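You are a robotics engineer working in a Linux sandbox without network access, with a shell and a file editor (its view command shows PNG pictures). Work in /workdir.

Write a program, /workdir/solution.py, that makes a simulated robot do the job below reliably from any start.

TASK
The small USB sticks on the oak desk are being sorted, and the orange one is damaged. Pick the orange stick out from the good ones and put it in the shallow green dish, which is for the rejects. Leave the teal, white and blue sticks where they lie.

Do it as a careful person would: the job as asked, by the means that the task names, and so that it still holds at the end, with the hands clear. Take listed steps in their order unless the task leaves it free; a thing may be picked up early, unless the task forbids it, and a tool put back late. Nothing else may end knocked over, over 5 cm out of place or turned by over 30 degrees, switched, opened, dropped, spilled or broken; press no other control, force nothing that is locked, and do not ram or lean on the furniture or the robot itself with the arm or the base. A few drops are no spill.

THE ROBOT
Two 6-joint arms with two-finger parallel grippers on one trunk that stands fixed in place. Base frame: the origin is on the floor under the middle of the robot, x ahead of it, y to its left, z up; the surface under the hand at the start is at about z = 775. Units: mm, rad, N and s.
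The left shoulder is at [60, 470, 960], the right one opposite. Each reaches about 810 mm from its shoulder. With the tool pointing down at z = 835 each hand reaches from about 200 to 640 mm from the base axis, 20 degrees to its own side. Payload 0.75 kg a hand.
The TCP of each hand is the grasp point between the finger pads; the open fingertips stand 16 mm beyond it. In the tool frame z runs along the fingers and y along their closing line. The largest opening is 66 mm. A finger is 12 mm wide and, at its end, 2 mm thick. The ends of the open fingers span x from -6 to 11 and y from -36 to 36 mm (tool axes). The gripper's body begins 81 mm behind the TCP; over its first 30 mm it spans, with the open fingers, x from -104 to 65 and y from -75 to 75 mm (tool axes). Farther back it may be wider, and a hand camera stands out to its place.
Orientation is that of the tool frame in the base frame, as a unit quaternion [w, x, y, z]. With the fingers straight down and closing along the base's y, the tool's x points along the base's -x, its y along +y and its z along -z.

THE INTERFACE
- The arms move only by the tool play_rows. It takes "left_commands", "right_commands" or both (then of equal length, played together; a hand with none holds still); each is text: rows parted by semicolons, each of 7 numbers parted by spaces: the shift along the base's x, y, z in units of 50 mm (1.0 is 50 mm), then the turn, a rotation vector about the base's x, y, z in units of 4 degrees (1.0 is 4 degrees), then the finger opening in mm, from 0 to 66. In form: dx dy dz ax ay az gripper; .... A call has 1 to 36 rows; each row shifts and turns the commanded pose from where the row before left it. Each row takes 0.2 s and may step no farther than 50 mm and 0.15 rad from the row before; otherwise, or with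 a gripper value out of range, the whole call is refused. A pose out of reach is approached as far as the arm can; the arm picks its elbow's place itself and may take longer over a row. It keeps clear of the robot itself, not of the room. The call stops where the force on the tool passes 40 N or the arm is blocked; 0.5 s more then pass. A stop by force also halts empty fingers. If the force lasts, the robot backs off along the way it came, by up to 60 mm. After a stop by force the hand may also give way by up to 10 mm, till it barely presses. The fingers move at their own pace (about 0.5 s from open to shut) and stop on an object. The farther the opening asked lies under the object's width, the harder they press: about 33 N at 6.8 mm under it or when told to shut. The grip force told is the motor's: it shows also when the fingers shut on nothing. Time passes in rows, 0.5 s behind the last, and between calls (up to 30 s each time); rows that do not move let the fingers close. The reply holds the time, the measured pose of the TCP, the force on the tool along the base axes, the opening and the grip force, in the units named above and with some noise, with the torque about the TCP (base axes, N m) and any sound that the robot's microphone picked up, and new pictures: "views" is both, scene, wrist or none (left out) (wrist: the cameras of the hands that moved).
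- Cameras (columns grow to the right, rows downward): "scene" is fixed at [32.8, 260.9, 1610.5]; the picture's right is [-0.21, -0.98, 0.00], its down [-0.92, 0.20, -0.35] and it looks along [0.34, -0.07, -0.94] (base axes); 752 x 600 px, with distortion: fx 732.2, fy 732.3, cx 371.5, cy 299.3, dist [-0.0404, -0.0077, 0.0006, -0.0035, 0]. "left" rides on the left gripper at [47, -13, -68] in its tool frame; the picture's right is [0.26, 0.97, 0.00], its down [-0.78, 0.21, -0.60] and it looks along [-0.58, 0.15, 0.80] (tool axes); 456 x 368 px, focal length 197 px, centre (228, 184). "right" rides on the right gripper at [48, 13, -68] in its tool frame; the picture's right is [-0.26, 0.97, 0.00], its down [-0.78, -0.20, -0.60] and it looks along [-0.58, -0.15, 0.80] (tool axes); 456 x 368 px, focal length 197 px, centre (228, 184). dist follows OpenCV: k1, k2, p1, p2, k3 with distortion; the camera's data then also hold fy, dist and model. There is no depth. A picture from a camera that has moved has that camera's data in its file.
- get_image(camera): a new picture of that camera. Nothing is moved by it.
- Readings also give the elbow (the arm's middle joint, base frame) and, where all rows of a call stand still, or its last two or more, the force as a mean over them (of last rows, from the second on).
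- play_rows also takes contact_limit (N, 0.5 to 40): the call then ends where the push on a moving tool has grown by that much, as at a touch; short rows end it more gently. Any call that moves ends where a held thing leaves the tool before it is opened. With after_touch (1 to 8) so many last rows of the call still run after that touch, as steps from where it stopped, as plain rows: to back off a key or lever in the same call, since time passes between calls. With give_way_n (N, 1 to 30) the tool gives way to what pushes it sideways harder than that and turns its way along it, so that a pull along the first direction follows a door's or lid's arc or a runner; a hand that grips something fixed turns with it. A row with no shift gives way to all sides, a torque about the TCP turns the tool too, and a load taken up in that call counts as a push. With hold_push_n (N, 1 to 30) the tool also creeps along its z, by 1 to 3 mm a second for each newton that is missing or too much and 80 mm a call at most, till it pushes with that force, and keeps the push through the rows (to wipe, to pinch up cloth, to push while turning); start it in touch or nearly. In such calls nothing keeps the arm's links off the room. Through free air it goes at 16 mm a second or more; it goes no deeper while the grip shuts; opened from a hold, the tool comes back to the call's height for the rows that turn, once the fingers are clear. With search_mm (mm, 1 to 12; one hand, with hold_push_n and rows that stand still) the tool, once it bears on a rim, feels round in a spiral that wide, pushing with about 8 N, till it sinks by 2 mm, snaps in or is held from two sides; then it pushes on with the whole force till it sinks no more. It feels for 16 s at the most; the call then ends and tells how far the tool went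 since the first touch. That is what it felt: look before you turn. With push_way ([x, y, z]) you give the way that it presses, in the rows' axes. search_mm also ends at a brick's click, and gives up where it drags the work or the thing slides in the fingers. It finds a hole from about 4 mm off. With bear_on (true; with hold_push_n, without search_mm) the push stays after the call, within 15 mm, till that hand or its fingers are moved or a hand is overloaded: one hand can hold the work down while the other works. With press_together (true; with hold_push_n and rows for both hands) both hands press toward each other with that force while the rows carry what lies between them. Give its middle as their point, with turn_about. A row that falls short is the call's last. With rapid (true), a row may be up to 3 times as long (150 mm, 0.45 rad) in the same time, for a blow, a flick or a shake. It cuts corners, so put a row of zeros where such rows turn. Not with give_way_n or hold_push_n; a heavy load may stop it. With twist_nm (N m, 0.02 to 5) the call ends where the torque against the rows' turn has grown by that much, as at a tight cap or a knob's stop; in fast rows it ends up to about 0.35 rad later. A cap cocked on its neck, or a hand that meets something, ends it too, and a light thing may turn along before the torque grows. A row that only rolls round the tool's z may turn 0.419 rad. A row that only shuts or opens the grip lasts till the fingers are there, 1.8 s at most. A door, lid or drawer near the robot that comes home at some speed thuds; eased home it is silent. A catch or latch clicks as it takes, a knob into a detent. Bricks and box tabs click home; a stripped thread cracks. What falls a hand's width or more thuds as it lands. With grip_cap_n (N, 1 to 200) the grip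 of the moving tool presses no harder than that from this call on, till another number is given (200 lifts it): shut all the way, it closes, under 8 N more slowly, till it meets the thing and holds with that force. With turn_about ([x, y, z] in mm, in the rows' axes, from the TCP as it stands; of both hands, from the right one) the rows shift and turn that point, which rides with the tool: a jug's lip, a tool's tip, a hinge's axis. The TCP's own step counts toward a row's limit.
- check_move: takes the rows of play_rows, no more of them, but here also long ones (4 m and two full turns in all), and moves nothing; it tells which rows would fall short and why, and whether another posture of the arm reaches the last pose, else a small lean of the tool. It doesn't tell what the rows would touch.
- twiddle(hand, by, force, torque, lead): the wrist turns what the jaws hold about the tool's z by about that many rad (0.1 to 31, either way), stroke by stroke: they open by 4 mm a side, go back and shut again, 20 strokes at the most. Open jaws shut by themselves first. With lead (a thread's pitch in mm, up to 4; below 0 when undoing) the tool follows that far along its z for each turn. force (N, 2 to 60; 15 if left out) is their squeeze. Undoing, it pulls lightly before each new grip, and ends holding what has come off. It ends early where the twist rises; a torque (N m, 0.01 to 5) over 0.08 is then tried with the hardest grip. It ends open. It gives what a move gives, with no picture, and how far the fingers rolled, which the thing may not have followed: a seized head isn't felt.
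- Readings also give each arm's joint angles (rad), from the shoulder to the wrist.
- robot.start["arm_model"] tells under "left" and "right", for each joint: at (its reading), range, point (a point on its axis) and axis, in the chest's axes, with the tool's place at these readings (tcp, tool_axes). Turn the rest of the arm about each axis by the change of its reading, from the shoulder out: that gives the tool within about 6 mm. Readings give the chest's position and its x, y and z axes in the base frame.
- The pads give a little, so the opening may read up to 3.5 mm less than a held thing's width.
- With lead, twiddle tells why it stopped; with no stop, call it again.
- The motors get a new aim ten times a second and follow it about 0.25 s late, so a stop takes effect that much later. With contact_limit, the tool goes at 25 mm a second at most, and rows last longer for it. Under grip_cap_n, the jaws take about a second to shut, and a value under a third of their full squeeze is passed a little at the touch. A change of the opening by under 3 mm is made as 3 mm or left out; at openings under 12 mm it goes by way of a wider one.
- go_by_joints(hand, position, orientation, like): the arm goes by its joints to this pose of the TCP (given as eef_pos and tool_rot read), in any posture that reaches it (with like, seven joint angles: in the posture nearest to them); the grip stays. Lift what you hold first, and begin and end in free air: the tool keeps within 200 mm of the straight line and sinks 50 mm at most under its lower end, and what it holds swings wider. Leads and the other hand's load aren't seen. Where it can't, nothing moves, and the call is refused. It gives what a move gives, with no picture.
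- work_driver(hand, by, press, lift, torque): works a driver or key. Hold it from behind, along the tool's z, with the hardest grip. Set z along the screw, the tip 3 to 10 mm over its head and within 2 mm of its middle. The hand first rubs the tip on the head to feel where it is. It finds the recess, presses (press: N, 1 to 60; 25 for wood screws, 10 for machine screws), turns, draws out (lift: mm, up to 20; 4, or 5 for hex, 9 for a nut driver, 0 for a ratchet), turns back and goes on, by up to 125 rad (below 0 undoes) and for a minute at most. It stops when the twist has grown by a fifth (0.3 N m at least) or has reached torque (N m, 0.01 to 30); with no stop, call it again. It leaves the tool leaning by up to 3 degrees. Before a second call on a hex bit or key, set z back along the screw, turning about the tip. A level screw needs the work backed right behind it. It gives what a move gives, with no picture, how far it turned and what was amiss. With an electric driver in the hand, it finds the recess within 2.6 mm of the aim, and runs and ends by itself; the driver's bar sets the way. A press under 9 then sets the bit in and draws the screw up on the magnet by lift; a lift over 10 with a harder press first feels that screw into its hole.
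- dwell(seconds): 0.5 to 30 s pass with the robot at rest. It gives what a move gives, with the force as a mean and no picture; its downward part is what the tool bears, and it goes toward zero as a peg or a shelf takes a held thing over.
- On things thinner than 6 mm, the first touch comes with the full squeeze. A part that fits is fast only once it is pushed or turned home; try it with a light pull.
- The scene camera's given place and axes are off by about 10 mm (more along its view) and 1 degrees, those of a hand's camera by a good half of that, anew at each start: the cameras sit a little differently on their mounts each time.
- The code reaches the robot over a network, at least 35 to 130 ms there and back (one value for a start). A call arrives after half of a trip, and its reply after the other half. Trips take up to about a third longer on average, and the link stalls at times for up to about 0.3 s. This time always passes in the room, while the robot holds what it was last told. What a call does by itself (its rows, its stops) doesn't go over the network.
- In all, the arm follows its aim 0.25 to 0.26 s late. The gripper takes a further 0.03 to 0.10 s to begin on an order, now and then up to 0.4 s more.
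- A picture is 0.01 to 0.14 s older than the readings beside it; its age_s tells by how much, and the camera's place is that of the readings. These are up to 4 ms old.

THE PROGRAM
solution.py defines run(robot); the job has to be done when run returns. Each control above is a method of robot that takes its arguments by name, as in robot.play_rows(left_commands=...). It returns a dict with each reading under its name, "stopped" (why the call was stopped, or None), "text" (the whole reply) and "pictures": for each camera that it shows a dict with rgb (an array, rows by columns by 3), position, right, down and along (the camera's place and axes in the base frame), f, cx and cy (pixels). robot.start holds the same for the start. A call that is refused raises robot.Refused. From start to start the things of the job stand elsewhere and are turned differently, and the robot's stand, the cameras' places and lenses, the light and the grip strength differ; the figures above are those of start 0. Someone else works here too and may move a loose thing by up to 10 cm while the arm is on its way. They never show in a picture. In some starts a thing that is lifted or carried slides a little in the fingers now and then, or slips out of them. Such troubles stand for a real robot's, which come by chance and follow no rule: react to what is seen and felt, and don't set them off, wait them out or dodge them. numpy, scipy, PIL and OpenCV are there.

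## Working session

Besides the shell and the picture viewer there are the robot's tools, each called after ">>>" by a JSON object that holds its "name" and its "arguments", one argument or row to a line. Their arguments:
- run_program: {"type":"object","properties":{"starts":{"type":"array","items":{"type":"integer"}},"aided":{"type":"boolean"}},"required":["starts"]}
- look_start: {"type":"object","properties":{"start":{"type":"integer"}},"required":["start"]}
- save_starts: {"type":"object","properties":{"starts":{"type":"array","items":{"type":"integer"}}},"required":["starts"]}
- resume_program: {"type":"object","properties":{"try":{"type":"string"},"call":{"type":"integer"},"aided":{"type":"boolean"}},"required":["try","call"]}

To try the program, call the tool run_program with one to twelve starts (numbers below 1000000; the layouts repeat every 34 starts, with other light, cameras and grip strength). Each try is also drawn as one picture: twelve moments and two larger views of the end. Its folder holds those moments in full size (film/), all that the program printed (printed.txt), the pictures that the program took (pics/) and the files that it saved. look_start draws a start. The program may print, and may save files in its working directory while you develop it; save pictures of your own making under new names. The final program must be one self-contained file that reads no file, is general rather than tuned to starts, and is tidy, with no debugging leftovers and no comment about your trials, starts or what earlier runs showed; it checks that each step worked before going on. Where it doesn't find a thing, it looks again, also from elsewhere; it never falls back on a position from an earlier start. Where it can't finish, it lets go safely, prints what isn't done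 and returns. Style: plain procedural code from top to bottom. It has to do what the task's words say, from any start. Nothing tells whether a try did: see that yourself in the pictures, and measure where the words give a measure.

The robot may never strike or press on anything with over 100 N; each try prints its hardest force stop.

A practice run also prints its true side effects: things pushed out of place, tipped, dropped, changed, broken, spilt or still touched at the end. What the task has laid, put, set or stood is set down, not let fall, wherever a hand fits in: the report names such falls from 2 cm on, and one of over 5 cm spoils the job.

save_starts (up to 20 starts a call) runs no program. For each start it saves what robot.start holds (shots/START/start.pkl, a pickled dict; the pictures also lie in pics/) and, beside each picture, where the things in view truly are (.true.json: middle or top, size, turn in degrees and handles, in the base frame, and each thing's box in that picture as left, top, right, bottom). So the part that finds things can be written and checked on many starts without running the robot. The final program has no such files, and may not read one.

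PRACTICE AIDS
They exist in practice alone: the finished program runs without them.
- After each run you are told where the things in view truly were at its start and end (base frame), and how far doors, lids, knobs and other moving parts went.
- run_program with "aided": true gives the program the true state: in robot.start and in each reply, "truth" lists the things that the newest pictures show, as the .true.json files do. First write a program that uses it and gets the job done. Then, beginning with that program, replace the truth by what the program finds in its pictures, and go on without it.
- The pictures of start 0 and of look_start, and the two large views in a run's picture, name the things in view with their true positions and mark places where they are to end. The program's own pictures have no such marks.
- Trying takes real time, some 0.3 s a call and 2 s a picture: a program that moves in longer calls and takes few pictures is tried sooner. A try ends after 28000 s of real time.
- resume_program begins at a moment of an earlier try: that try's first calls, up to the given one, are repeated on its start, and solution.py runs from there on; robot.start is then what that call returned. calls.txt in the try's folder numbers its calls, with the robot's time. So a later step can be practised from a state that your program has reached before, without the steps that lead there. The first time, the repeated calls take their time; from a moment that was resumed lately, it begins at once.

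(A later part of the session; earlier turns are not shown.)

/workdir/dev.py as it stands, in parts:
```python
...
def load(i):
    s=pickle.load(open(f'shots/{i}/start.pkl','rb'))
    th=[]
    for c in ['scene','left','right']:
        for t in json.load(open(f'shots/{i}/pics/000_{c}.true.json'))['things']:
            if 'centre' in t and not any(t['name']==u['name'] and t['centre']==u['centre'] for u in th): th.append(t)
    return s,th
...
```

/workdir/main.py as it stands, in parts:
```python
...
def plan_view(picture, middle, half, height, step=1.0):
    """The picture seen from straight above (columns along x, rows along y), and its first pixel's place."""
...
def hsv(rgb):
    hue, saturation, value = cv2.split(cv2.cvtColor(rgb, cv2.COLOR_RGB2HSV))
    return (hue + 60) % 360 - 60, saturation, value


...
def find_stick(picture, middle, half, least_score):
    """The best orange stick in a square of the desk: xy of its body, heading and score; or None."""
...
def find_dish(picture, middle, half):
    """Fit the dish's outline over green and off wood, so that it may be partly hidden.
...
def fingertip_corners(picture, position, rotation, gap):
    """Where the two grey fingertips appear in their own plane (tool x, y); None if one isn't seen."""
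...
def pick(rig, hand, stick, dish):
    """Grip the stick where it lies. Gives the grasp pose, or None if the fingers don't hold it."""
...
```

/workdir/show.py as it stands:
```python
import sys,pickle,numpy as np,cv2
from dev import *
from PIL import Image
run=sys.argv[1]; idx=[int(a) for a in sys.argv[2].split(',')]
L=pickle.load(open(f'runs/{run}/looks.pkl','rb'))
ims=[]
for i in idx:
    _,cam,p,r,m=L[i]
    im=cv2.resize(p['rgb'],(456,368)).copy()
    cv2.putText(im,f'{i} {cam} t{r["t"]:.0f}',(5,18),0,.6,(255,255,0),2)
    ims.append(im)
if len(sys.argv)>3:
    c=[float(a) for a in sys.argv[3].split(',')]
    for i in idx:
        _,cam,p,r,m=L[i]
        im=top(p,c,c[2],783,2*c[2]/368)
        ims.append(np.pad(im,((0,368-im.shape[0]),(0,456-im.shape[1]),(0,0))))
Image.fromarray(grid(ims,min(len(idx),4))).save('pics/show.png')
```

>>> {"name": "run_program", "arguments": {
  "starts": [30,11,12,25,86,1,5,27]
}}

```text
start 30: the program ran to its end; ended at 55 s after 52 calls; force stops 0; side effects: none; picture: runs/009_start30/film.png
truly, at the start (base frame, mm): USB stick middle [411.0, 233.0, 779.0], turned 112.0 degrees; coin dish top [524.0, -3.0, 778.0], turned -132.0 degrees; USB stick middle [421.0, 297.0, 779.0], turned 114.0 degrees; USB stick middle [523.0, 273.0, 779.0], turned -6.0 degrees; USB stick middle [519.0, 171.0, 779.0], turned 64.0 degrees; coin dish middle [524.0, -3.0, 781.0], turned -132.0 degrees; computer mouse middle [371.0, 244.0, 685.0], turned -81.0 degrees; mouse pad middle [374.0, 218.0, 666.0], turned -96.0 degrees; keyboard pad3 key middle [385.0, 420.0, 682.0], slid to -0.0 (shut 0.0, open 3.0); keyboard pad2 key middle [387.0, 444.0, 682.0], slid to -0.0 (shut 0.0, open 3.0); keyboard pad1 key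 middle [390.0, 468.0, 682.0], slid to -0.0 (shut 0.0, open 3.0); keyboard pad0 key middle [366.0, 470.0, 682.0], slid to -0.0 (shut 0.0, open 3.0); label printer print key middle [730.0, -233.0, 877.0], slid to -0.0 (shut 0.0, open 3.0); keyboard enter key middle [403.0, 538.0, 682.0], slid to -0.0 (shut 0.0, open 3.0)
truly, at the end (base frame, mm): USB stick middle [537.0, 34.0, 783.0], turned 49.0 degrees; coin dish top [526.0, -4.0, 778.0], turned -132.0 degrees; keyboard pad0 key middle [366.0, 470.0, 682.0], slid to -0.0 (shut 0.0, open 3.0); USB stick middle [421.0, 297.0, 779.0], turned 114.0 degrees; keyboard middle [406.0, 602.0, 672.0], turned -96.0 degrees; keyboard tray middle [483.0, 517.0, 655.0], slid to 170.0 (shut 0.0, open 200.0); USB stick middle [523.0, 273.0, 779.0], turned -6.0 degrees; computer mouse middle [371.0, 244.0, 685.0], turned -81.0 degrees
truly, parts that move: keyboard pad3 key slides from 0 (shut) to 3 (open) mm: -0 at the start, -0 to -0 on the way, -0 at the end; keyboard pad2 key slides from 0 (shut) to 3 (open) mm: -0 at the start, -0 to -0 on the way, -0 at the end; keyboard pad1 key slides from 0 (shut) to 3 (open) mm: -0 at the start, -0 to -0 on the way, -0 at the end; keyboard pad0 key slides from 0 (shut) to 3 (open) mm: -0 at the start, -0 to -0 on the way, -0 at the end; label printer print key slides from 0 (shut) to 3 (open) mm: -0 at the start, -0 to -0 on the way, -0 at the end; keyboard enter key slides from 0 (shut) to 3 (open) mm: -0 at the start, -0 to -0 on the way, -0 at the end; keyboard tray slides from 0 (shut) to 200 (open) mm: 170 at the start, 170 to 170 on the way, 170 at the end; keyboard l key slides from 0 (shut) to 3 (open) mm: -0 at the start, -0 to -0 on the way, -0 at the end
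Done: the orange stick lies in the green dish.

start 11: the program ran to its end; ended at 75 s after 68 calls; force stops 0; side effects: none; picture: runs/009_start11/film.png
truly, at the start (base frame, mm): USB stick middle [388.0, 165.0, 779.0], turned -3.0 degrees; coin dish top [400.0, -111.0, 778.0], turned 141.0 degrees; coin dish middle [400.0, -111.0, 781.0], turned 141.0 degrees; USB stick middle [337.0, 229.0, 779.0], turned 118.0 degrees; USB stick middle [441.0, 108.0, 779.0], turned 68.0 degrees; USB stick middle [439.0, 210.0, 779.0], turned -2.0 degrees; label printer print key middle [645.0, -203.0, 877.0], slid to -0.0 (shut 0.0, open 3.0); computer mouse middle [261.0, 254.0, 685.0], turned -77.0 degrees; mouse pad middle [265.0, 229.0, 666.0], turned -92.0 degrees; label printer middle [707.0, -155.0, 825.0], turned -92.0 degrees; label printer lid middle [750.0, -157.0, 893.0], turned to -0.0 degrees (shut 0.0, open 80.0)
truly, at the end (base frame, mm): USB stick middle [375.0, -79.0, 783.0], turned 30.0 degrees; coin dish top [399.0, -109.0, 778.0], turned 142.0 degrees; keyboard tray middle [358.0, 533.0, 655.0], slid to 170.0 (shut 0.0, open 200.0); USB stick middle [337.0, 229.0, 779.0], turned 118.0 degrees; computer mouse middle [261.0, 254.0, 685.0], turned -77.0 degrees; USB stick middle [439.0, 210.0, 779.0], turned -2.0 degrees
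truly, parts that move: label printer print key slides from 0 (shut) to 3 (open) mm: -0 at the start, -0 to -0 on the way, -0 at the end; label printer lid turns from 0 (shut) to 80 (open) degrees: -0 at the start, -0 to -0 on the way, -0 at the end; laptop lid turns from 0 (shut) to 100 (open) degrees: -0 at the start, -0 to -0 on the way, -0 at the end; keyboard pad0 key slides from 0 (shut) to 3 (open) mm: -0 at the start, -0 to -0 on the way, -0 at the end; keyboard tray slides from 0 (shut) to 200 (open) mm: 170 at the start, 170 to 170 on the way, 170 at the end; middle desk drawer slides from 0 (shut) to 450 (open) mm: 0 at the start, 0 to 0 on the way, 0 at the end
Done: the orange stick lies in the green dish.

start 12: the program ran to its end; ended at 55 s after 49 calls; force stops 0; side effects: none; picture: runs/009_start12/film.png
truly, at the start (base frame, mm): USB stick middle [341.0, 327.0, 779.0], turned 3.0 degrees; coin dish top [403.0, 30.0, 778.0], turned -89.0 degrees; coin dish middle [403.0, 30.0, 781.0], turned -89.0 degrees; USB stick middle [376.0, 176.0, 779.0], turned 66.0 degrees; USB stick middle [377.0, 279.0, 779.0], turned -4.0 degrees; USB stick middle [274.0, 300.0, 779.0], turned 116.0 degrees; computer power key middle [635.0, 523.0, 795.0], slid to -0.0 (shut 0.0, open 3.0); mouse pad middle [243.0, 219.0, 666.0], turned -94.0 degrees; computer mouse middle [240.0, 244.0, 685.0], turned -79.0 degrees; keyboard tray middle [344.0, 520.0, 655.0], slid to 170.0 (shut 0.0, open 200.0); keyboard pad0 key middle [228.0, 470.0, 682.0], slid to -0.0 (shut 0.0, open 3.0); computer middle [709.0, 593.0, 1000.0], turned -94.0 degrees; laptop lid middle [663.0, 210.0, 793.0], turned to -0.0 degrees (shut 0.0, open 100.0); keyboard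 middle [264.0, 603.0, 672.0], turned -94.0 degrees; laptop middle [664.0, 210.0, 782.0], turned -98.0 degrees; keyboard m key middle [246.0, 621.0, 682.0], slid to -0.0 (shut 0.0, open 3.0)
truly, at the end (base frame, mm): USB stick middle [399.0, 37.0, 783.0], turned 38.0 degrees; coin dish top [403.0, 30.0, 778.0], turned -89.0 degrees; USB stick middle [274.0, 300.0, 779.0], turned 116.0 degrees; keyboard pad0 key middle [228.0, 470.0, 682.0], slid to -0.0 (shut 0.0, open 3.0); keyboard m key middle [246.0, 621.0, 682.0], slid to -0.0 (shut 0.0, open 3.0); keyboard middle [264.0, 603.0, 672.0], turned -94.0 degrees; keyboard n key middle [248.0, 643.0, 682.0], slid to -0.0 (shut 0.0, open 3.0); USB stick middle [377.0, 279.0, 779.0], turned -4.0 degrees; keyboard space key middle [223.0, 666.0, 682.0], slid to -0.0 (shut 0.0, open 3.0); keyboard tray middle [344.0, 520.0, 655.0], slid to 170.0 (shut 0.0, open 200.0); USB stick middle [376.0, 176.0, 779.0], turned 66.0 degrees; computer mouse middle [240.0, 244.0, 685.0], turned -79.0 degrees
truly, parts that move: computer power key slides from 0 (shut) to 3 (open) mm: -0 at the start, -0 to -0 on the way, -0 at the end; keyboard tray slides from 0 (shut) to 200 (open) mm: 170 at the start, 170 to 170 on the way, 170 at the end; keyboard pad0 key slides from 0 (shut) to 3 (open) mm: -0 at the start, -0 to -0 on the way, -0 at the end; laptop lid turns from 0 (shut) to 100 (open) degrees: -0 at the start, -0 to -0 on the way, -0 at the end; keyboard m key slides from 0 (shut) to 3 (open) mm: -0 at the start, -0 to -0 on the way, -0 at the end; keyboard n key slides from 0 (shut) to 3 (open) mm: -0 at the start, -0 to -0 on the way, -0 at the end; keyboard b key slides from 0 (shut) to 3 (open) mm: -0 at the start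, -0 to -0 on the way, -0 at the end; label printer print key slides from 0 (shut) to 3 (open) mm: -0 at the start, -0 to -0 on the way, -0 at the end
Done: the orange stick lies in the green dish.

start 25: the program ran to its end; ended at 71 s after 66 calls; force stops 0; side effects: none; picture: runs/009_start25/film.png
truly, at the start (base frame, mm): USB stick middle [481.0, 284.0, 779.0], turned -6.0 degrees; coin dish top [340.0, -6.0, 778.0], turned -42.0 degrees; coin dish middle [340.0, -6.0, 781.0], turned -42.0 degrees; USB stick middle [328.0, 400.0, 779.0], turned 116.0 degrees; USB stick middle [429.0, 275.0, 779.0], turned 66.0 degrees; USB stick middle [430.0, 378.0, 779.0], turned -4.0 degrees; label printer print key middle [606.0, -228.0, 877.0], slid to -0.0 (shut 0.0, open 3.0); computer mouse middle [239.0, 242.0, 685.0], turned -79.0 degrees; keyboard pad3 key middle [250.0, 419.0, 682.0], slid to -0.0 (shut 0.0, open 3.0); mouse pad middle [242.0, 217.0, 666.0], turned -94.0 degrees; keyboard pad2 key middle [252.0, 443.0, 682.0], slid to -0.0 (shut 0.0, open 3.0); keyboard pad1 key middle [254.0, 467.0, 682.0], slid to -0.0 (shut 0.0, open 3.0); label printer middle [670.0, -183.0, 825.0], turned -94.0 degrees; keyboard pad0 key middle [230.0, 469.0, 682.0], slid to -0.0 (shut 0.0, open 3.0); label printer lid middle [713.0, -186.0, 893.0], turned to -0.0 degrees (shut 0.0, open 80.0); laptop lid middle [662.0, 204.0, 793.0], turned to -0.0 degrees (shut 0.0, open 100.0)
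truly, at the end (base frame, mm): USB stick middle [346.0, -12.0, 783.0], turned 29.0 degrees; coin dish top [341.0, -7.0, 778.0], turned -42.0 degrees; USB stick middle [429.0, 275.0, 779.0], turned 66.0 degrees; coin dish middle [341.0, -7.0, 781.0], turned -42.0 degrees; USB stick middle [328.0, 400.0, 779.0], turned 116.0 degrees; computer mouse middle [239.0, 242.0, 685.0], turned -79.0 degrees; mouse pad middle [242.0, 217.0, 666.0], turned -94.0 degrees; keyboard pad3 key middle [250.0, 419.0, 682.0], slid to -0.0 (shut 0.0, open 3.0); laptop lid middle [662.0, 204.0, 793.0], turned to -0.0 degrees (shut 0.0, open 100.0); laptop middle [662.0, 204.0, 782.0], turned -98.0 degrees; keyboard pad2 key middle [252.0, 443.0, 682.0], slid to -0.0 (shut 0.0, open 3.0); keyboard pad1 key middle [254.0, 467.0, 682.0], slid to -0.0 (shut 0.0, open 3.0); keyboard pad0 key middle [230.0, 469.0, 682.0], slid to -0.0 (shut 0.0, open 3.0)
truly, parts that move: label printer print key slides from 0 (shut) to 3 (open) mm: -0 at the start, -0 to -0 on the way, -0 at the end; keyboard pad3 key slides from 0 (shut) to 3 (open) mm: -0 at the start, -0 to -0 on the way, -0 at the end; keyboard pad2 key slides from 0 (shut) to 3 (open) mm: -0 at the start, -0 to -0 on the way, -0 at the end; keyboard pad1 key slides from 0 (shut) to 3 (open) mm: -0 at the start, -0 to -0 on the way, -0 at the end; keyboard pad0 key slides from 0 (shut) to 3 (open) mm: -0 at the start, -0 to -0 on the way, -0 at the end; label printer lid turns from 0 (shut) to 80 (open) degrees: -0 at the start, -0 to -0 on the way, -0 at the end; laptop lid turns from 0 (shut) to 100 (open) degrees: -0 at the start, -0 to -0 on the way, -0 at the end; keyboard enter key slides from 0 (shut) to 3 (open) mm: -0 at the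 start, -0 to -0 on the way, -0 at the end
Done: the orange stick lies in the green dish.

start 86: the program ran to its end; ended at 56 s after 57 calls; force stops 0; side effects: none; picture: runs/009_start86/film.png
truly, at the start (base frame, mm): USB stick middle [279.0, 456.0, 779.0], turned -60.0 degrees; coin dish top [368.0, 191.0, 778.0], turned 124.0 degrees; USB stick middle [424.0, 447.0, 779.0], turned 74.0 degrees; coin dish middle [368.0, 191.0, 781.0], turned 124.0 degrees; USB stick middle [307.0, 555.0, 779.0], turned 124.0 degrees; computer mouse middle [248.0, 302.0, 685.0], turned -71.0 degrees; keyboard pad3 key middle [233.0, 478.0, 682.0], slid to -0.0 (shut 0.0, open 3.0); keyboard pad2 key middle [231.0, 502.0, 682.0], slid to -0.0 (shut 0.0, open 3.0); mouse pad middle [255.0, 277.0, 666.0], turned -86.0 degrees; keyboard pad1 key middle [229.0, 526.0, 682.0], slid to -0.0 (shut 0.0, open 3.0); keyboard pad0 key middle [205.0, 524.0, 682.0], slid to -0.0 (shut 0.0, open 3.0); keyboard enter key middle [231.0, 597.0, 682.0], slid to -0.0 (shut 0.0, open 3.0); keyboard tray middle [314.0, 589.0, 655.0], slid to 170.0 (shut 0.0, open 200.0); keyboard l key middle [228.0, 641.0, 682.0], slid to -0.0 (shut 0.0, open 3.0); keyboard k key middle [227.0, 663.0, 682.0], slid to -0.0 (shut 0.0, open 3.0); label printer print key middle [681.0, -109.0, 877.0], slid to -0.0 (shut 0.0, open 3.0)
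truly, at the end (base frame, mm): USB stick middle [372.0, 187.0, 783.0], turned -136.0 degrees; coin dish top [368.0, 191.0, 778.0], turned 124.0 degrees; USB stick middle [307.0, 555.0, 779.0], turned 124.0 degrees; USB stick middle [411.0, 549.0, 779.0], turned 4.0 degrees; USB stick middle [424.0, 447.0, 779.0], turned 74.0 degrees; keyboard pad1 key middle [229.0, 526.0, 682.0], slid to -0.0 (shut 0.0, open 3.0); keyboard pad2 key middle [231.0, 502.0, 682.0], slid to -0.0 (shut 0.0, open 3.0); keyboard pad3 key middle [233.0, 478.0, 682.0], slid to -0.0 (shut 0.0, open 3.0); keyboard pad0 key middle [205.0, 524.0, 682.0], slid to -0.0 (shut 0.0, open 3.0); keyboard enter key middle [231.0, 597.0, 682.0], slid to -0.0 (shut 0.0, open 3.0); keyboard l key middle [228.0, 641.0, 682.0], slid to -0.0 (shut 0.0, open 3.0); keyboard k key middle [227.0, 663.0, 682.0], slid to -0.0 (shut 0.0, open 3.0); keyboard tray middle [314.0, 589.0, 655.0], slid to 170.0 (shut 0.0, open 200.0); keyboard middle [223.0, 661.0, 672.0], turned -86.0 degrees; keyboard m key middle [203.0, 676.0, 682.0], slid to -0.0 (shut 0.0, open 3.0); keyboard j key middle [225.0, 685.0, 682.0], slid to -0.0 (shut 0.0, open 3.0)
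truly, parts that move: keyboard pad3 key slides from 0 (shut) to 3 (open) mm: -0 at the start, -0 to -0 on the way, -0 at the end; keyboard pad2 key slides from 0 (shut) to 3 (open) mm: -0 at the start, -0 to -0 on the way, -0 at the end; keyboard pad1 key slides from 0 (shut) to 3 (open) mm: -0 at the start, -0 to -0 on the way, -0 at the end; keyboard pad0 key slides from 0 (shut) to 3 (open) mm: -0 at the start, -0 to -0 on the way, -0 at the end; keyboard enter key slides from 0 (shut) to 3 (open) mm: -0 at the start, -0 to -0 on the way, -0 at the end; keyboard tray slides from 0 (shut) to 200 (open) mm: 170 at the start, 170 to 170 on the way, 170 at the end; keyboard l key slides from 0 (shut) to 3 (open) mm: -0 at the start, -0 to -0 on the way, -0 at the end; keyboard k key slides from 0 (shut) to 3 (open) mm: -0 at the start, -0 to -0 on the way, -0 at the end
Done: the orange stick lies in the green dish.

start 1: the program ran to its end; ended at 82 s after 72 calls; force stops 0; side effects: none; picture: runs/009_start1/film.png
truly, at the start (base frame, mm): USB stick middle [405.0, 81.0, 779.0], turned 137.0 degrees; coin dish top [436.0, -125.0, 778.0], turned 123.0 degrees; coin dish middle [436.0, -125.0, 781.0], turned 123.0 degrees; USB stick middle [411.0, 236.0, 779.0], turned 125.0 degrees; USB stick middle [530.0, 129.0, 779.0], turned 75.0 degrees; USB stick middle [515.0, 231.0, 779.0], turned 5.0 degrees; mouse pad middle [336.0, 275.0, 666.0], turned -85.0 degrees; computer mouse middle [329.0, 300.0, 685.0], turned -70.0 degrees; label printer print key middle [767.0, -105.0, 877.0], slid to -0.0 (shut 0.0, open 3.0); top desk drawer middle [624.0, -34.0, 619.0], slid to 0.0 (shut 0.0, open 450.0); laptop lid middle [752.0, 330.0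, 793.0], turned to -0.0 degrees (shut 0.0, open 100.0)
truly, at the end (base frame, mm): USB stick middle [414.0, -77.0, 783.0], turned 33.0 degrees; coin dish top [435.0, -123.0, 778.0], turned 123.0 degrees; keyboard pad0 key middle [283.0, 522.0, 682.0], slid to -0.0 (shut 0.0, open 3.0); keyboard pad1 key middle [307.0, 524.0, 682.0], slid to -0.0 (shut 0.0, open 3.0); keyboard pad2 key middle [309.0, 500.0, 682.0], slid to -0.0 (shut 0.0, open 3.0); keyboard pad3 key middle [311.0, 476.0, 682.0], slid to -0.0 (shut 0.0, open 3.0); keyboard pad4 key middle [331.0, 526.0, 682.0], slid to -0.0 (shut 0.0, open 3.0); keyboard pad5 key middle [333.0, 502.0, 682.0], slid to -0.0 (shut 0.0, open 3.0); keyboard pad6 key middle [335.0, 478.0, 682.0], slid to -0.0 (shut 0.0, open 3.0); keyboard enter key middle [308.0, 595.0, 682.0], slid to -0.0 (shut 0.0, open 3.0); keyboard middle [299.0, 658.0, 672.0], turned -85.0 degrees; keyboard tray middle [390.0, 588.0, 655.0], slid to 170.0 (shut 0.0, open 200.0); USB stick middle [411.0, 236.0, 779.0], turned 125.0 degrees; computer mouse middle [329.0, 300.0, 685.0], turned -70.0 degrees; mouse pad middle [336.0, 275.0, 666.0], turned -85.0 degrees; USB stick middle [515.0, 231.0, 779.0], turned 5.0 degrees
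truly, parts that move: label printer print key slides from 0 (shut) to 3 (open) mm: -0 at the start, -0 to -0 on the way, -0 at the end; top desk drawer slides from 0 (shut) to 450 (open) mm: 0 at the start, 0 to 0 on the way, 0 at the end; laptop lid turns from 0 (shut) to 100 (open) degrees: -0 at the start, -0 to -0 on the way, -0 at the end; keyboard pad0 key slides from 0 (shut) to 3 (open) mm: -0 at the start, -0 to -0 on the way, -0 at the end; keyboard pad1 key slides from 0 (shut) to 3 (open) mm: -0 at the start, -0 to -0 on the way, -0 at the end; keyboard pad2 key slides from 0 (shut) to 3 (open) mm: -0 at the start, -0 to -0 on the way, -0 at the end; keyboard pad3 key slides from 0 (shut) to 3 (open) mm: -0 at the start, -0 to -0 on the way, -0 at the end; keyboard pad4 key slides from 0 (shut) to 3 (open) mm: -0 at the start, -0 to -0 on the way, -0 at the end
The stick was not picked up; looking again.
Done: the orange stick lies in the green dish.

start 5: the program ran to its end; ended at 53 s after 49 calls; force stops 0; side effects: none; picture: runs/009_start5/film.png
truly, at the start (base frame, mm): USB stick middle [413.0, 260.0, 779.0], turned 127.0 degrees; coin dish top [469.0, 54.0, 778.0], turned 96.0 degrees; coin dish middle [469.0, 54.0, 781.0], turned 96.0 degrees; USB stick middle [471.0, 369.0, 779.0], turned 114.0 degrees; mouse pad middle [382.0, 200.0, 666.0], turned -96.0 degrees; computer mouse middle [380.0, 226.0, 685.0], turned -81.0 degrees; USB stick middle [568.0, 242.0, 779.0], turned 64.0 degrees; USB stick middle [572.0, 344.0, 779.0], turned -6.0 degrees; keyboard pad3 key middle [394.0, 402.0, 682.0], slid to -0.0 (shut 0.0, open 3.0); keyboard pad2 key middle [396.0, 426.0, 682.0], slid to -0.0 (shut 0.0,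 open 3.0); keyboard pad0 key middle [375.0, 452.0, 682.0], slid to -0.0 (shut 0.0, open 3.0); keyboard pad1 key middle [399.0, 450.0, 682.0], slid to -0.0 (shut 0.0, open 3.0); keyboard enter key middle [413.0, 520.0, 682.0], slid to -0.0 (shut 0.0, open 3.0)
truly, at the end (base frame, mm): USB stick middle [460.0, 74.0, 783.0], turned 39.0 degrees; coin dish top [469.0, 54.0, 778.0], turned 96.0 degrees; USB stick middle [471.0, 369.0, 779.0], turned 114.0 degrees; keyboard pad0 key middle [375.0, 452.0, 682.0], slid to -0.0 (shut 0.0, open 3.0); keyboard pad1 key middle [399.0, 450.0, 682.0], slid to -0.0 (shut 0.0, open 3.0); keyboard m key middle [398.0, 603.0, 682.0], slid to -0.0 (shut 0.0, open 3.0); keyboard pad2 key middle [396.0, 426.0, 682.0], slid to -0.0 (shut 0.0, open 3.0); keyboard space key middle [376.0, 648.0, 682.0], slid to -0.0 (shut 0.0, open 3.0); keyboard n key middle [400.0, 625.0, 682.0], slid to -0.0 (shut 0.0, open 3.0); keyboard pad3 key middle [394.0, 402.0, 682.0], slid to -0.0 (shut 0.0, open 3.0); keyboard middle [415.0, 584.0, 672.0], turned -96.0 degrees; keyboard tray middle [493.0, 499.0, 655.0], slid to 170.0 (shut 0.0, open 200.0)
truly, parts that move: keyboard pad3 key slides from 0 (shut) to 3 (open) mm: -0 at the start, -0 to -0 on the way, -0 at the end; keyboard pad2 key slides from 0 (shut) to 3 (open) mm: -0 at the start, -0 to -0 on the way, -0 at the end; keyboard pad0 key slides from 0 (shut) to 3 (open) mm: -0 at the start, -0 to -0 on the way, -0 at the end; keyboard pad1 key slides from 0 (shut) to 3 (open) mm: -0 at the start, -0 to -0 on the way, -0 at the end; keyboard enter key slides from 0 (shut) to 3 (open) mm: -0 at the start, -0 to -0 on the way, -0 at the end; keyboard tray slides from 0 (shut) to 200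 (open) mm: 170 at the start, 170 to 170 on the way, 170 at the end; keyboard l key slides from 0 (shut) to 3 (open) mm: -0 at the start, -0 to -0 on the way, -0 at the end; keyboard k key slides from 0 (shut) to 3 (open) mm: -0 at the start, -0 to -0 on the way, -0 at the end
Done: the orange stick lies in the green dish.

start 27: the program ran to its end; ended at 59 s after 57 calls; force stops 0; side effects: none; picture: runs/009_start27/film.png
truly, at the start (base frame, mm): USB stick middle [288.0, 30.0, 779.0], turned -59.0 degrees; coin dish top [364.0, -129.0, 778.0], turned -13.0 degrees; label printer print key middle [617.0, -202.0, 877.0], slid to -0.0 (shut 0.0, open 3.0); coin dish middle [364.0, -129.0, 781.0], turned -13.0 degrees; USB stick middle [323.0, 160.0, 779.0], turned 115.0 degrees; USB stick middle [421.0, 33.0, 779.0], turned 65.0 degrees; USB stick middle [425.0, 136.0, 779.0], turned -5.0 degrees; label printer lid middle [724.0, -162.0, 893.0], turned to -0.0 degrees (shut 0.0, open 80.0); label printer middle [681.0, -157.0, 825.0], turned -95.0 degrees; computer mouse middle [257.0, 275.0, 685.0], turned -80.0 degrees; mouse pad middle [260.0, 249.0, 666.0], turned -95.0 degrees; label printer plug middle [856.0, -295.0, 900.0], turned -95.0 degrees
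truly, at the end (base frame, mm): USB stick middle [373.0, -125.0, 783.0], turned -38.0 degrees; coin dish top [368.0, -133.0, 778.0], turned -13.0 degrees; keyboard pad1 key middle [276.0, 499.0, 682.0], slid to -0.0 (shut 0.0, open 3.0); keyboard pad0 key middle [252.0, 501.0, 682.0], slid to -0.0 (shut 0.0, open 3.0); keyboard pad2 key middle [273.0, 475.0, 682.0], slid to -0.0 (shut 0.0, open 3.0); keyboard enter key middle [289.0, 569.0, 682.0], slid to -0.0 (shut 0.0, open 3.0); keyboard pad3 key middle [271.0, 451.0, 682.0], slid to -0.0 (shut 0.0, open 3.0); keyboard l key middle [294.0, 613.0, 682.0], slid to -0.0 (shut 0.0, open 3.0); keyboard k key middle [296.0, 635.0, 682.0], slid to -0.0 (shut 0.0, open 3.0); keyboard m key middle [274.0, 652.0, 682.0], slid to -0.0 (shut 0.0, open 3.0); keyboard j key middle [298.0, 657.0, 682.0], slid to -0.0 (shut 0.0, open 3.0); keyboard middle [291.0, 633.0, 672.0], turned -95.0 degrees; keyboard n key middle [276.0, 674.0, 682.0], slid to -0.0 (shut 0.0, open 3.0); keyboard h key middle [300.0, 678.0, 682.0], slid to -0.0 (shut 0.0, open 3.0); keyboard tray middle [369.0, 548.0, 655.0], slid to 170.0 (shut 0.0, open 200.0); keyboard b key middle [278.0, 696.0, 682.0], slid to -0.0 (shut 0.0, open 3.0)
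truly, parts that move: label printer print key slides from 0 (shut) to 3 (open) mm: -0 at the start, -0 to -0 on the way, -0 at the end; label printer lid turns from 0 (shut) to 80 (open) degrees: -0 at the start, -0 to -0 on the way, -0 at the end; keyboard pad1 key slides from 0 (shut) to 3 (open) mm: -0 at the start, -0 to -0 on the way, -0 at the end; keyboard pad0 key slides from 0 (shut) to 3 (open) mm: -0 at the start, -0 to -0 on the way, -0 at the end; keyboard pad2 key slides from 0 (shut) to 3 (open) mm: -0 at the start, -0 to -0 on the way, -0 at the end; keyboard enter key slides from 0 (shut) to 3 (open) mm: -0 at the start, -0 to -0 on the way, -0 at the end; keyboard pad3 key slides from 0 (shut) to 3 (open) mm: -0 at the start, -0 to -0 on the way, -0 at the end; keyboard l key slides from 0 (shut) to 3 (open) mm: -0 at the start, -0 to -0 on the way, -0 at the end
Done: the orange stick lies in the green dish.
```

```bash
cd /workdir && cat > summ.py <<'EOF'
import sys,re,glob,numpy as np
for d in sorted(glob.glob(f'runs/{sys.argv[1]}*')):
    T=open(d+'/trace.txt').read().split('\n')
    F=[];H=[];notes=[];held=False;n_fd=0;last=None;car=False
    for l in T:
        m=re.match(r't([\d.]+) (\w) aim\[(.*?)\] at\[(.*?)\] F\[(.*?)\] gap ([\d.]+) ?(.*)',l)
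        if m:
            aim=np.array(m[3].split(),float);at=np.array(m[4].split(),float);f=np.array(m[5].split(','),float)
            F.append(np.linalg.norm(f)); t=m[1]
            if m[7]: notes.append(f'STOP t{t} {m[7][:60]}')
            if held and last is not None and np.linalg.norm(aim[:2]-last[:2])>15 and aim[2]>15: H.append(at[2])
            last=aim
        elif 'pick() ->' in l:
            held='None' not in l
            if not held: notes.append(f'nopick t{t}')
        elif 'put_in_dish' in l: held=False
        elif 'put_on_desk' in l: notes.append(f'desk t{t}')
        elif 'feel_down' in l: notes.append('fd'+l.split('->')[1])
        elif 'mount' in l and '{}' in l: notes.append('NOCAL')
        elif 'fingertip_corners() -> None' in l: notes.append('nocorner')
        elif 'find_stick() -> None' in l: notes.append('nostick')
        elif 'find_dish() -> None' in l: notes.append('nodish')
    looks=sum('look#' in l for l in T)
    print(d[5:],f'maxF {max(F):.0f} carry {min(H or [0]):.0f}..{max(H or [0]):.0f} looks {looks} |',', '.join(notes))
EOF
python3 summ.py 009; grep -v "corners\|mount" runs/009_start1/trace.txt | cut -c1-140 | sed -n '8,60p'
```

```text
009_start1 maxF 31 carry 30..42 looks 20 | nostick, nostick, nostick, nopick t24.7, fd 3.38, fd 0.70
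009_start11 maxF 29 carry 31..48 looks 17 | fd 3.95, fd 5.95
009_start12 maxF 23 carry 30..42 looks 11 | fd 0.35, fd -0.81
009_start25 maxF 25 carry 29..45 looks 20 | fd 0.71, fd 3.50, nostick, nostick, nostick, nodish, nostick, nodish, nostick, nostick, nodish, nostick
009_start27 maxF 27 carry 32..39 looks 14 | fd -0.97, fd -0.17
009_start30 maxF 28 carry 30..46 looks 14 | fd 1.20, fd 4.55
009_start5 maxF 27 carry 30..46 looks 13 | fd 2.09, fd 3.62
009_start86 maxF 19 carry 20..38 looks 16 | nostick, nostick, fd 0.52, fd 1.16
 look#1 right
t8.4 r aim[355.2 2.1 110.0 0.0 0.0 0.0] at[356.9 -0.2 112.0 0.2 0.2 0.1] F[0.1, -1.7, 3.8] gap 38.1 
t9.7 r aim[355.2 2.1 110.0 0.0 0.0 0.0] at[356.9 -0.2 112.0 0.2 0.2 0.1] F[-0.5, -1.8, 3.4] gap 38.1 
 look#2 right
t11.0 r aim[407.7 -35.1 110.0 0.0 0.0 0.0] at[408.2 -34.6 111.7 0.2 0.5 -0.1] F[-18.7, -23.0, -4.0] gap 65.9 
t12.3 r aim[407.7 -35.1 110.0 0.0 0.0 0.0] at[408.2 -34.6 111.7 0.2 0.5 -0.1] F[-18.7, -22.5, -3.4] gap 65.9 
 look#3 right
t13.6 r aim[407.7 -35.1 110.0 0.0 0.0 0.0] at[408.2 -34.6 111.7 0.2 0.5 -0.1] F[-5.5, -6.7, 1.5] gap 38.1 
t14.9 r aim[407.7 -35.1 110.0 0.0 0.0 0.0] at[408.2 -34.6 111.7 0.2 0.5 -0.1] F[-5.2, -5.8, 1.0] gap 38.1 
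 look#4 right
t18.0 r aim[406.2 83.8 110.0 47.0 27.0 0.0] at[407.2 80.5 103.0 46.8 26.2 0.3] F[5.3, 8.4, 2.2] gap 65.9 
 look#5 right
  find_stick() -> {xy=[409.7 86.1] heading=4.02 score=0.93}
  finger_places() -> (42 [0.0 0.0])
t19.7 r aim[409.7 86.1 60.0 50.2 27.0 0.0] at[409.0 85.3 63.2 50.1 27.0 0.6] F[-1.2, 0.2, 5.7] gap 41.9 
 look#6 right
  find_stick() -> {xy=[410.3 87.3] heading=4.00 score=0.94}
t21.1 r aim[410.9 88.1 24.8 50.2 27.0 0.0] at[410.1 87.5 29.1 50.2 27.2 0.8] F[3.1, 5.4, 5.9] gap 41.9 
 look#7 right
  find_stick() -> None
  find_stick() -> None
t22.6 r aim[410.1 87.5 70.0 50.2 27.2 0.8] at[405.5 80.4 38.5 50.7 24.4 0.7] F[0.6, 1.1, -8.4] gap 41.9 
t23.7 r aim[410.1 87.5 101.5 50.2 27.2 0.8] at[407.1 81.2 70.6 50.8 24.4 0.7] F[-1.8, -1.4, -9.7] gap 41.9 
t24.7 r aim[410.3 87.3 110.0 49.4 27.0 0.0] at[409.1 79.7 77.0 49.4 24.3 0.1] F[-1.3, -1.5, -9.1] gap 65.9 
 look#8 right
  find_stick() -> None
  find_stick() -> {xy=[421.1 174.4] heading=3.97 score=0.76}
  pick() -> None
t29.4 r aim[270.0 -520.0 220.0 0.0 0.0 0.0] at[271.4 -517.4 220.7 0.1 -0.7 1.1] F[1.4, 1.3, -9.8] gap 65.9 
 look#9 scene
  find_stick() -> {xy=[420.6 169.8] heading=3.96 score=0.93}
  find_dish() -> {xy=[434.2 -121.8] heading=2.16 seen=0.94 doubt=2.08}
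  survey() -> ({xy=[420.6 169.8] heading=3.96 score=0.93 in_dish=False} {xy=[434.2 -121.8] heading=2.16 seen=0.94 doubt=2.08})
t33.0 l aim[420.6 169.8 110.0 0.0 0.0 0.0] at[420.1 172.5 110.8 0.1 0.3 -0.5] F[-14.6, 13.3, -3.0] gap 65.9 
t34.4 l aim[420.6 169.8 110.0 0.0 0.0 0.0] at[419.5 171.7 111.3 0.1 0.3 -0.5] F[-14.8, 13.2, -3.1] gap 65.9 
 look#10 left
t35.6 l aim[420.6 169.8 110.0 0.0 0.0 0.0] at[419.9 171.7 111.7 0.1 0.3 -0.3] F[-14.2, 14.2, -2.1] gap 38.1 
t37.0 l aim[420.6 169.8 110.0 0.0 0.0 0.0] at[419.9 171.7 111.7 0.1 0.3 -0.3] F[-14.5, 12.4, -2.0] gap 38.1 
 look#11 left
t41.3 l aim[420.6 169.8 110.0 47.0 27.0 0.0] at[419.3 171.3 112.3 46.4 27.6 -0.1] F[-10.8, 15.3, -1.3] gap 65.9 
 look#12 left
  find_stick() -> {xy=[429.2 180.6] heading=3.95 score=0.92}
  finger_places() -> (42 [0.0 0.0])
t43.0 l aim[429.2 180.6 60.0 46.4 27.0 0.0] at[427.0 176.2 67.6 46.5 28.0 -0.6] F[2.3, -3.5, 5.9] gap 41.9 
 look#13 left
  find_stick() -> {xy=[428.7 179.6] heading=3.93 score=0.92}
t44.4 l aim[431.0 183.9 20.4 46.4 27.0 0.0] at[430.2 180.4 28.6 46.7 27.9 -0.7] F[3.0, -4.9, 5.7] gap 41.9 
 look#14 left
  find_stick() -> {xy=[429.0 179.3] heading=3.93 score=0.93}
t45.5 l aim[429.8 182.8 5.8 46.4 27.0 0.0] at[429.7 180.7 13.7 46.7 27.9 -0.7] F[2.1, -4.2, 5.6] gap 41.9 
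 look#15 left
  find_stick() -> {xy=[429.2 180.1] heading=3.93 score=0.88}
t46.3 l aim[429.6 182.5 3.3 46.4 27.0 0.0] at[429.0 181.6 11.4 46.9 27.9 -0.6] F[3.1, -4.3, 4.8] gap 41.9 
```

```bash
cd /workdir && grep "find_\|look#\|pick\|feel" runs/009_start11/trace.txt | paste -sd' ' | sed 's/ look#/\nlook#/g' | cut -c1-200; echo;  grep "find_\|look#\|pick\|feel" runs/009_start25/trace.txt | paste -sd' ' | sed 's/ look#/\nlook#/g' | cut -c1-200
```

```text
look#0 scene   find_stick() -> {xy=[380.0 143.1] heading=1.51 score=0.80}   find_dish() -> {xy=[391.0 -118.5] heading=2.44 seen=0.92 doubt=2.29} 
look#1 left 
look#2 left 
look#3 left 
look#4 left 
look#5 left 
look#6 left 
look#7 left 
look#8 left 
look#9 left   find_stick() -> {xy=[389.9 149.5] heading=1.50 score=0.87} 
look#10 left   find_stick() -> {xy=[389.8 151.2] heading=1.51 score=0.90} 
look#11 left   find_stick() -> {xy=[390.0 152.2] heading=1.52 score=0.82} 
look#12 left   find_stick() -> {xy=[389.9 152.6] heading=1.52 score=0.80}   feel_down() -> 3.95 
look#13 left   find_stick() -> {xy=[390.4 152.1] heading=1.57 score=0.82}   pick() -> [389.9 152.6 14.0 -93.8 21.0 0.0] 
look#14 left   find_dish() -> {xy=[400.1 -117.2] heading=2.51 seen=0.54 doubt=4.99}   feel_down() -> 5.95 
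look#15 left   find_dish() -> {xy=[385.8 -104.4] heading=2.72 seen=0.46 doubt=8.80} 
look#16 scene   find_stick() -> {xy=[371.7 -94.6] heading=2.11 score=0.85}   find_dish() -> {xy=[389.7 -116.6] heading=2.44 seen=0.86 doubt=2.42}


look#0 scene   find_stick() -> {xy=[482.9 269.2] heading=1.49 score=0.95}   find_dish() -> {xy=[349.0 -15.0] heading=2.37 seen=0.79 doubt=3.21} 
look#1 left 
look#2 left 
look#3 left 
look#4 left 
look#5 left   find_stick() -> {xy=[481.9 276.7] heading=1.49 score=0.92} 
look#6 left   find_stick() -> {xy=[481.4 276.4] heading=1.49 score=0.91} 
look#7 left   find_stick() -> {xy=[480.4 276.6] heading=1.47 score=0.91} 
look#8 left   find_stick() -> {xy=[480.1 276.0] heading=1.48 score=0.91}   feel_down() -> 0.71 
look#9 left   find_stick() -> {xy=[480.2 276.5] heading=1.53 score=0.85}   pick() -> [481.0 287.0 14.0 -94.8 3.0 0.0] 
look#10 left   find_dish() -> {xy=[346.0 -16.7] heading=2.44 seen=0.57 doubt=3.17}   feel_down() -> 3.50 
look#11 left   find_dish() -> {xy=[348.2 -19.2] heading=2.44 seen=0.55 doubt=4.02} 
look#12 scene   find_stick() -> None   find_dish() -> {xy=[349.5 -15.5] heading=2.37 seen=0.79 doubt=2.92} 
look#13 scene   find_stick() -> None   find_dish() -> {xy=[349.5 -15.5] heading=2.37 seen=0.79 doubt=2.92} 
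look#14 left   find_stick() -> None   find_dish() -> None 
look#15 left   find_stick() -> None   find_dish() -> None 
look#16 scene   find_stick() -> None   find_dish() -> {xy=[349.5 -15.5] heading=2.37 seen=0.79 doubt=2.92} 
look#17 left   find_stick() -> None   find_dish() -> None 
look#18 scene   find_stick() -> None   find_dish() -> {xy=[349.5 -15.5] heading=2.37 seen=0.79 doubt=2.92} 
look#19 left   find_stick() -> {xy=[364.8 -17.9] heading=2.10 score=0.65}   find_dish() -> {xy=[355.0 -7.2] heading=2.44 seen=0.91 doubt=2.40}
```

```bash
cd /workdir && for s in 1 11 25 30 5; do echo "== $s"; grep "corners\|mount" runs/009_start$s/trace.txt | sed 's/fingertip_corners() -> //' | paste -sd' '; done; python3 show.py 009_start25 0,12,19,1 346,-12,130; cp pics/show.png pics/a.png; python3 show.py 009_start11 1,2,3,4,5,6,14,15
```

```text
== 1
  ([10.8 -27.6] [16.0 36.0])   ([10.8 -14.8] [10.4 20.8])   ([10.4 -28.0] [10.0 33.6])   ([10.4 -15.6] [9.6 20.8])   mount {right=[-0.4 -2.0 -6.4]}   ([11.2 -30.8] [12.0 28.4])   ([11.2 -18.8] [11.6 16.0])   mount {right=[-0.4 -2.0 -6.4] left=[-0.1 -0.2 -10.0]}
== 11
  ([10.0 -34.0] [10.0 38.4])   ([14.0 -21.2] [9.2 21.6])   ([19.2 -40.8] [10.0 37.6])   ([10.0 -19.2] [10.0 22.8])   ([23.2 -24.8] [10.0 38.0])   ([13.6 -13.2] [10.0 23.2])   ([10.4 -34.0] [10.0 38.0])   ([10.4 -19.6] [10.4 23.2])   mount {left=[-6.3 -0.7 6.7]}
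== 25
  ([-3.2 61.2] [-3.2 -62.0])   ([-9.6 61.6] [-3.6 -62.0])   ([6.0 -28.4] [4.8 33.2])   ([5.6 -15.6] [4.8 20.0])   mount {left=[5.1 -3.5 -6.7]}
== 30
  ([4.0 -28.8] [4.0 36.4])   ([4.4 -15.2] [4.4 22.4])   mount {left=[3.8 -4.1 -1.9]}
== 5
  ([5.2 -35.2] [5.6 25.6])   ([5.2 -22.4] [5.6 13.6])   mount {left=[5.4 3.8 -7.5]}
```

View /workdir/pics/a.png

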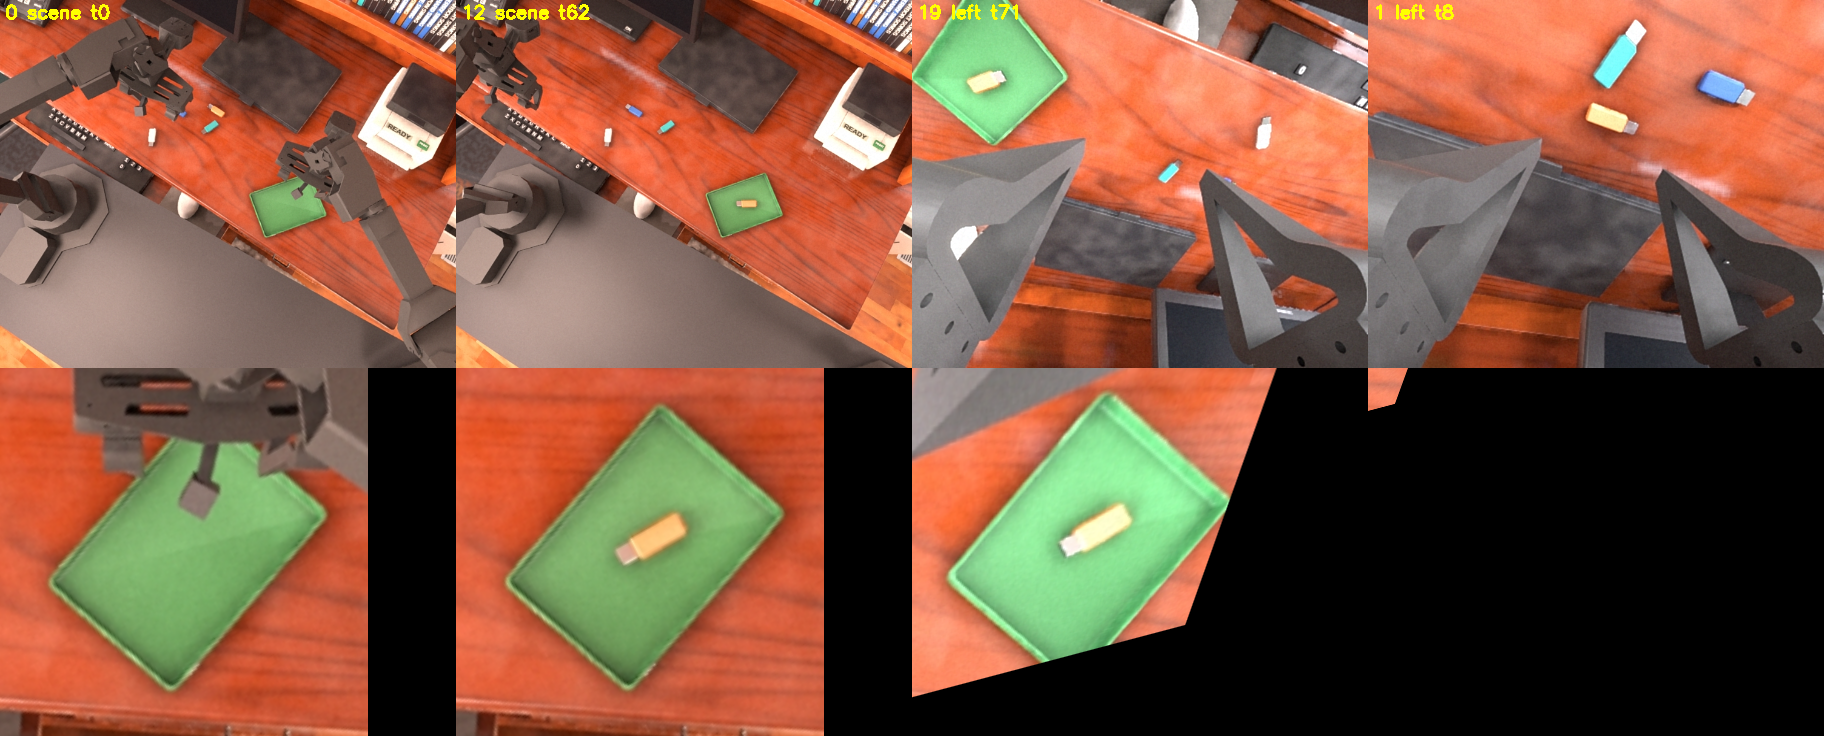

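View /workdir/pics/show.png

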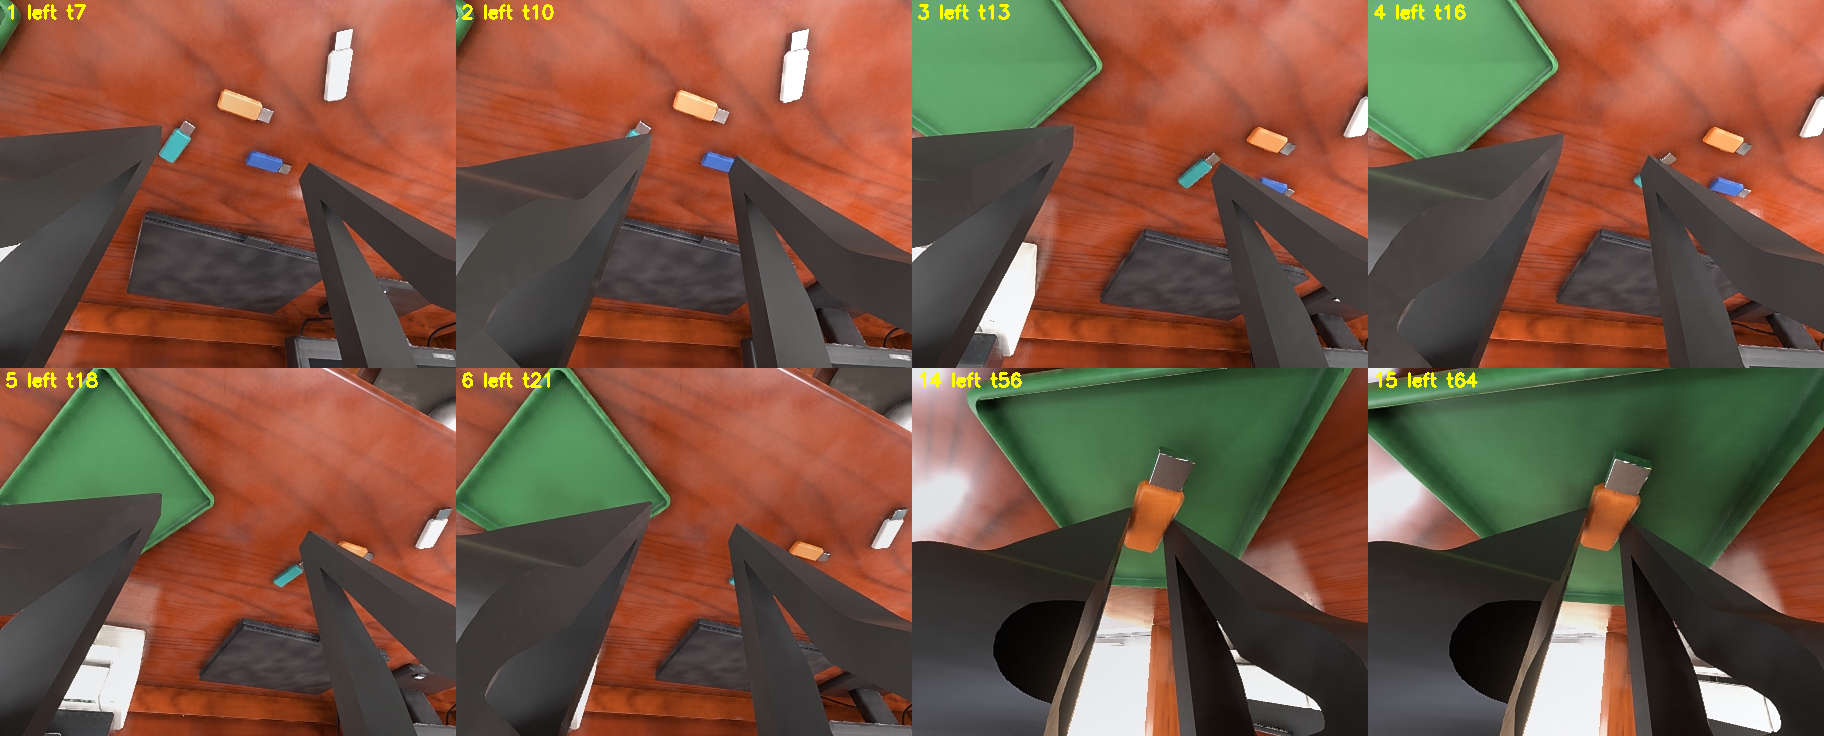

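```bash
cd /workdir && cat > dbg.py <<'EOF'
import pickle,glob,numpy as np,cv2,main as M
np.set_printoptions(precision=2,suppress=True)
for d in sorted(glob.glob('runs/00[89]*')):
    L=pickle.load(open(d+'/looks.pkl','rb'))
    p=[l[2] for l in L if l[1]=='scene'][-1]
    dish=M.find_dish(p,M.WORK_MIDDLE,M.WORK_HALF)
    rgb,o=M.plan_view(p,dish['xy'],40,5.)
    h,s,v=M.hsv(rgb)
    g=(h>70)&(h<160); k=(h>20)&(h<60)&(s>.3)
    st=M.find_stick(p,dish['xy'],120,0)
    print(d[5:],'green h',np.percentile(h[g],[5,50,95]),'s %.2f'%np.median(s[g]),'rgb',np.median(rgb[g],0),'stick',np.median(rgb[k],0),'h %.0f'%np.median(h[k]),st and round(st['score'],2))
EOF
python3 dbg.py
```

```text
008_start13 green h [117.3  130.16 131.73] s 0.42 rgb [0.41 0.72 0.47] stick [0.99 0.87 0.59] h 42 0.82
008_start26 green h [111.42 121.15 122.76] s 0.38 rgb [0.33 0.52 0.33] stick [0.96 0.58 0.32] h 25 0.82
008_start3 green h [123.94 129.97 131.93] s 0.42 rgb [0.35 0.61 0.39] stick [0.99 0.66 0.35] h 29 0.86
008_start4 green h [109.07 121.37 122.96] s 0.42 rgb [0.35 0.62 0.36] stick [0.95 0.69 0.42] h 31 0.72
009_start1 green h [116.77 121.99 123.88] s 0.42 rgb [0.39 0.67 0.4 ] stick [0.99 0.75 0.46] h 33 0.75
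009_start11 green h [117.39 124.18 125.93] s 0.41 rgb [0.37 0.63 0.39] stick [0.99 0.69 0.4 ] h 30 0.85
009_start12 green h [114.24 125.65 127.76] s 0.33 rgb [0.43 0.65 0.45] stick [0.98 0.71 0.45] h 30 0.82
009_start25 green h [ 91.82 102.3  104.13] s 0.41 rgb [0.47 0.67 0.39] stick [0.97 0.74 0.46] h 34 0.16
009_start27 green h [114.6  125.4  126.98] s 0.40 rgb [0.31 0.52 0.33] stick [0.9  0.57 0.32] h 27 0.82
009_start30 green h [109.24 114.26 116.58] s 0.38 rgb [0.36 0.55 0.34] stick [0.99 0.59 0.29] h 26 0.74
009_start5 green h [124.24 131.55 132.63] s 0.42 rgb [0.34 0.59 0.39] stick [0.99 0.67 0.39] h 28 0.81
009_start86 green h [132.84 138.2  140.67] s 0.46 rgb [0.29 0.55 0.37] stick [0.93 0.64 0.39] h 28 0.86
```

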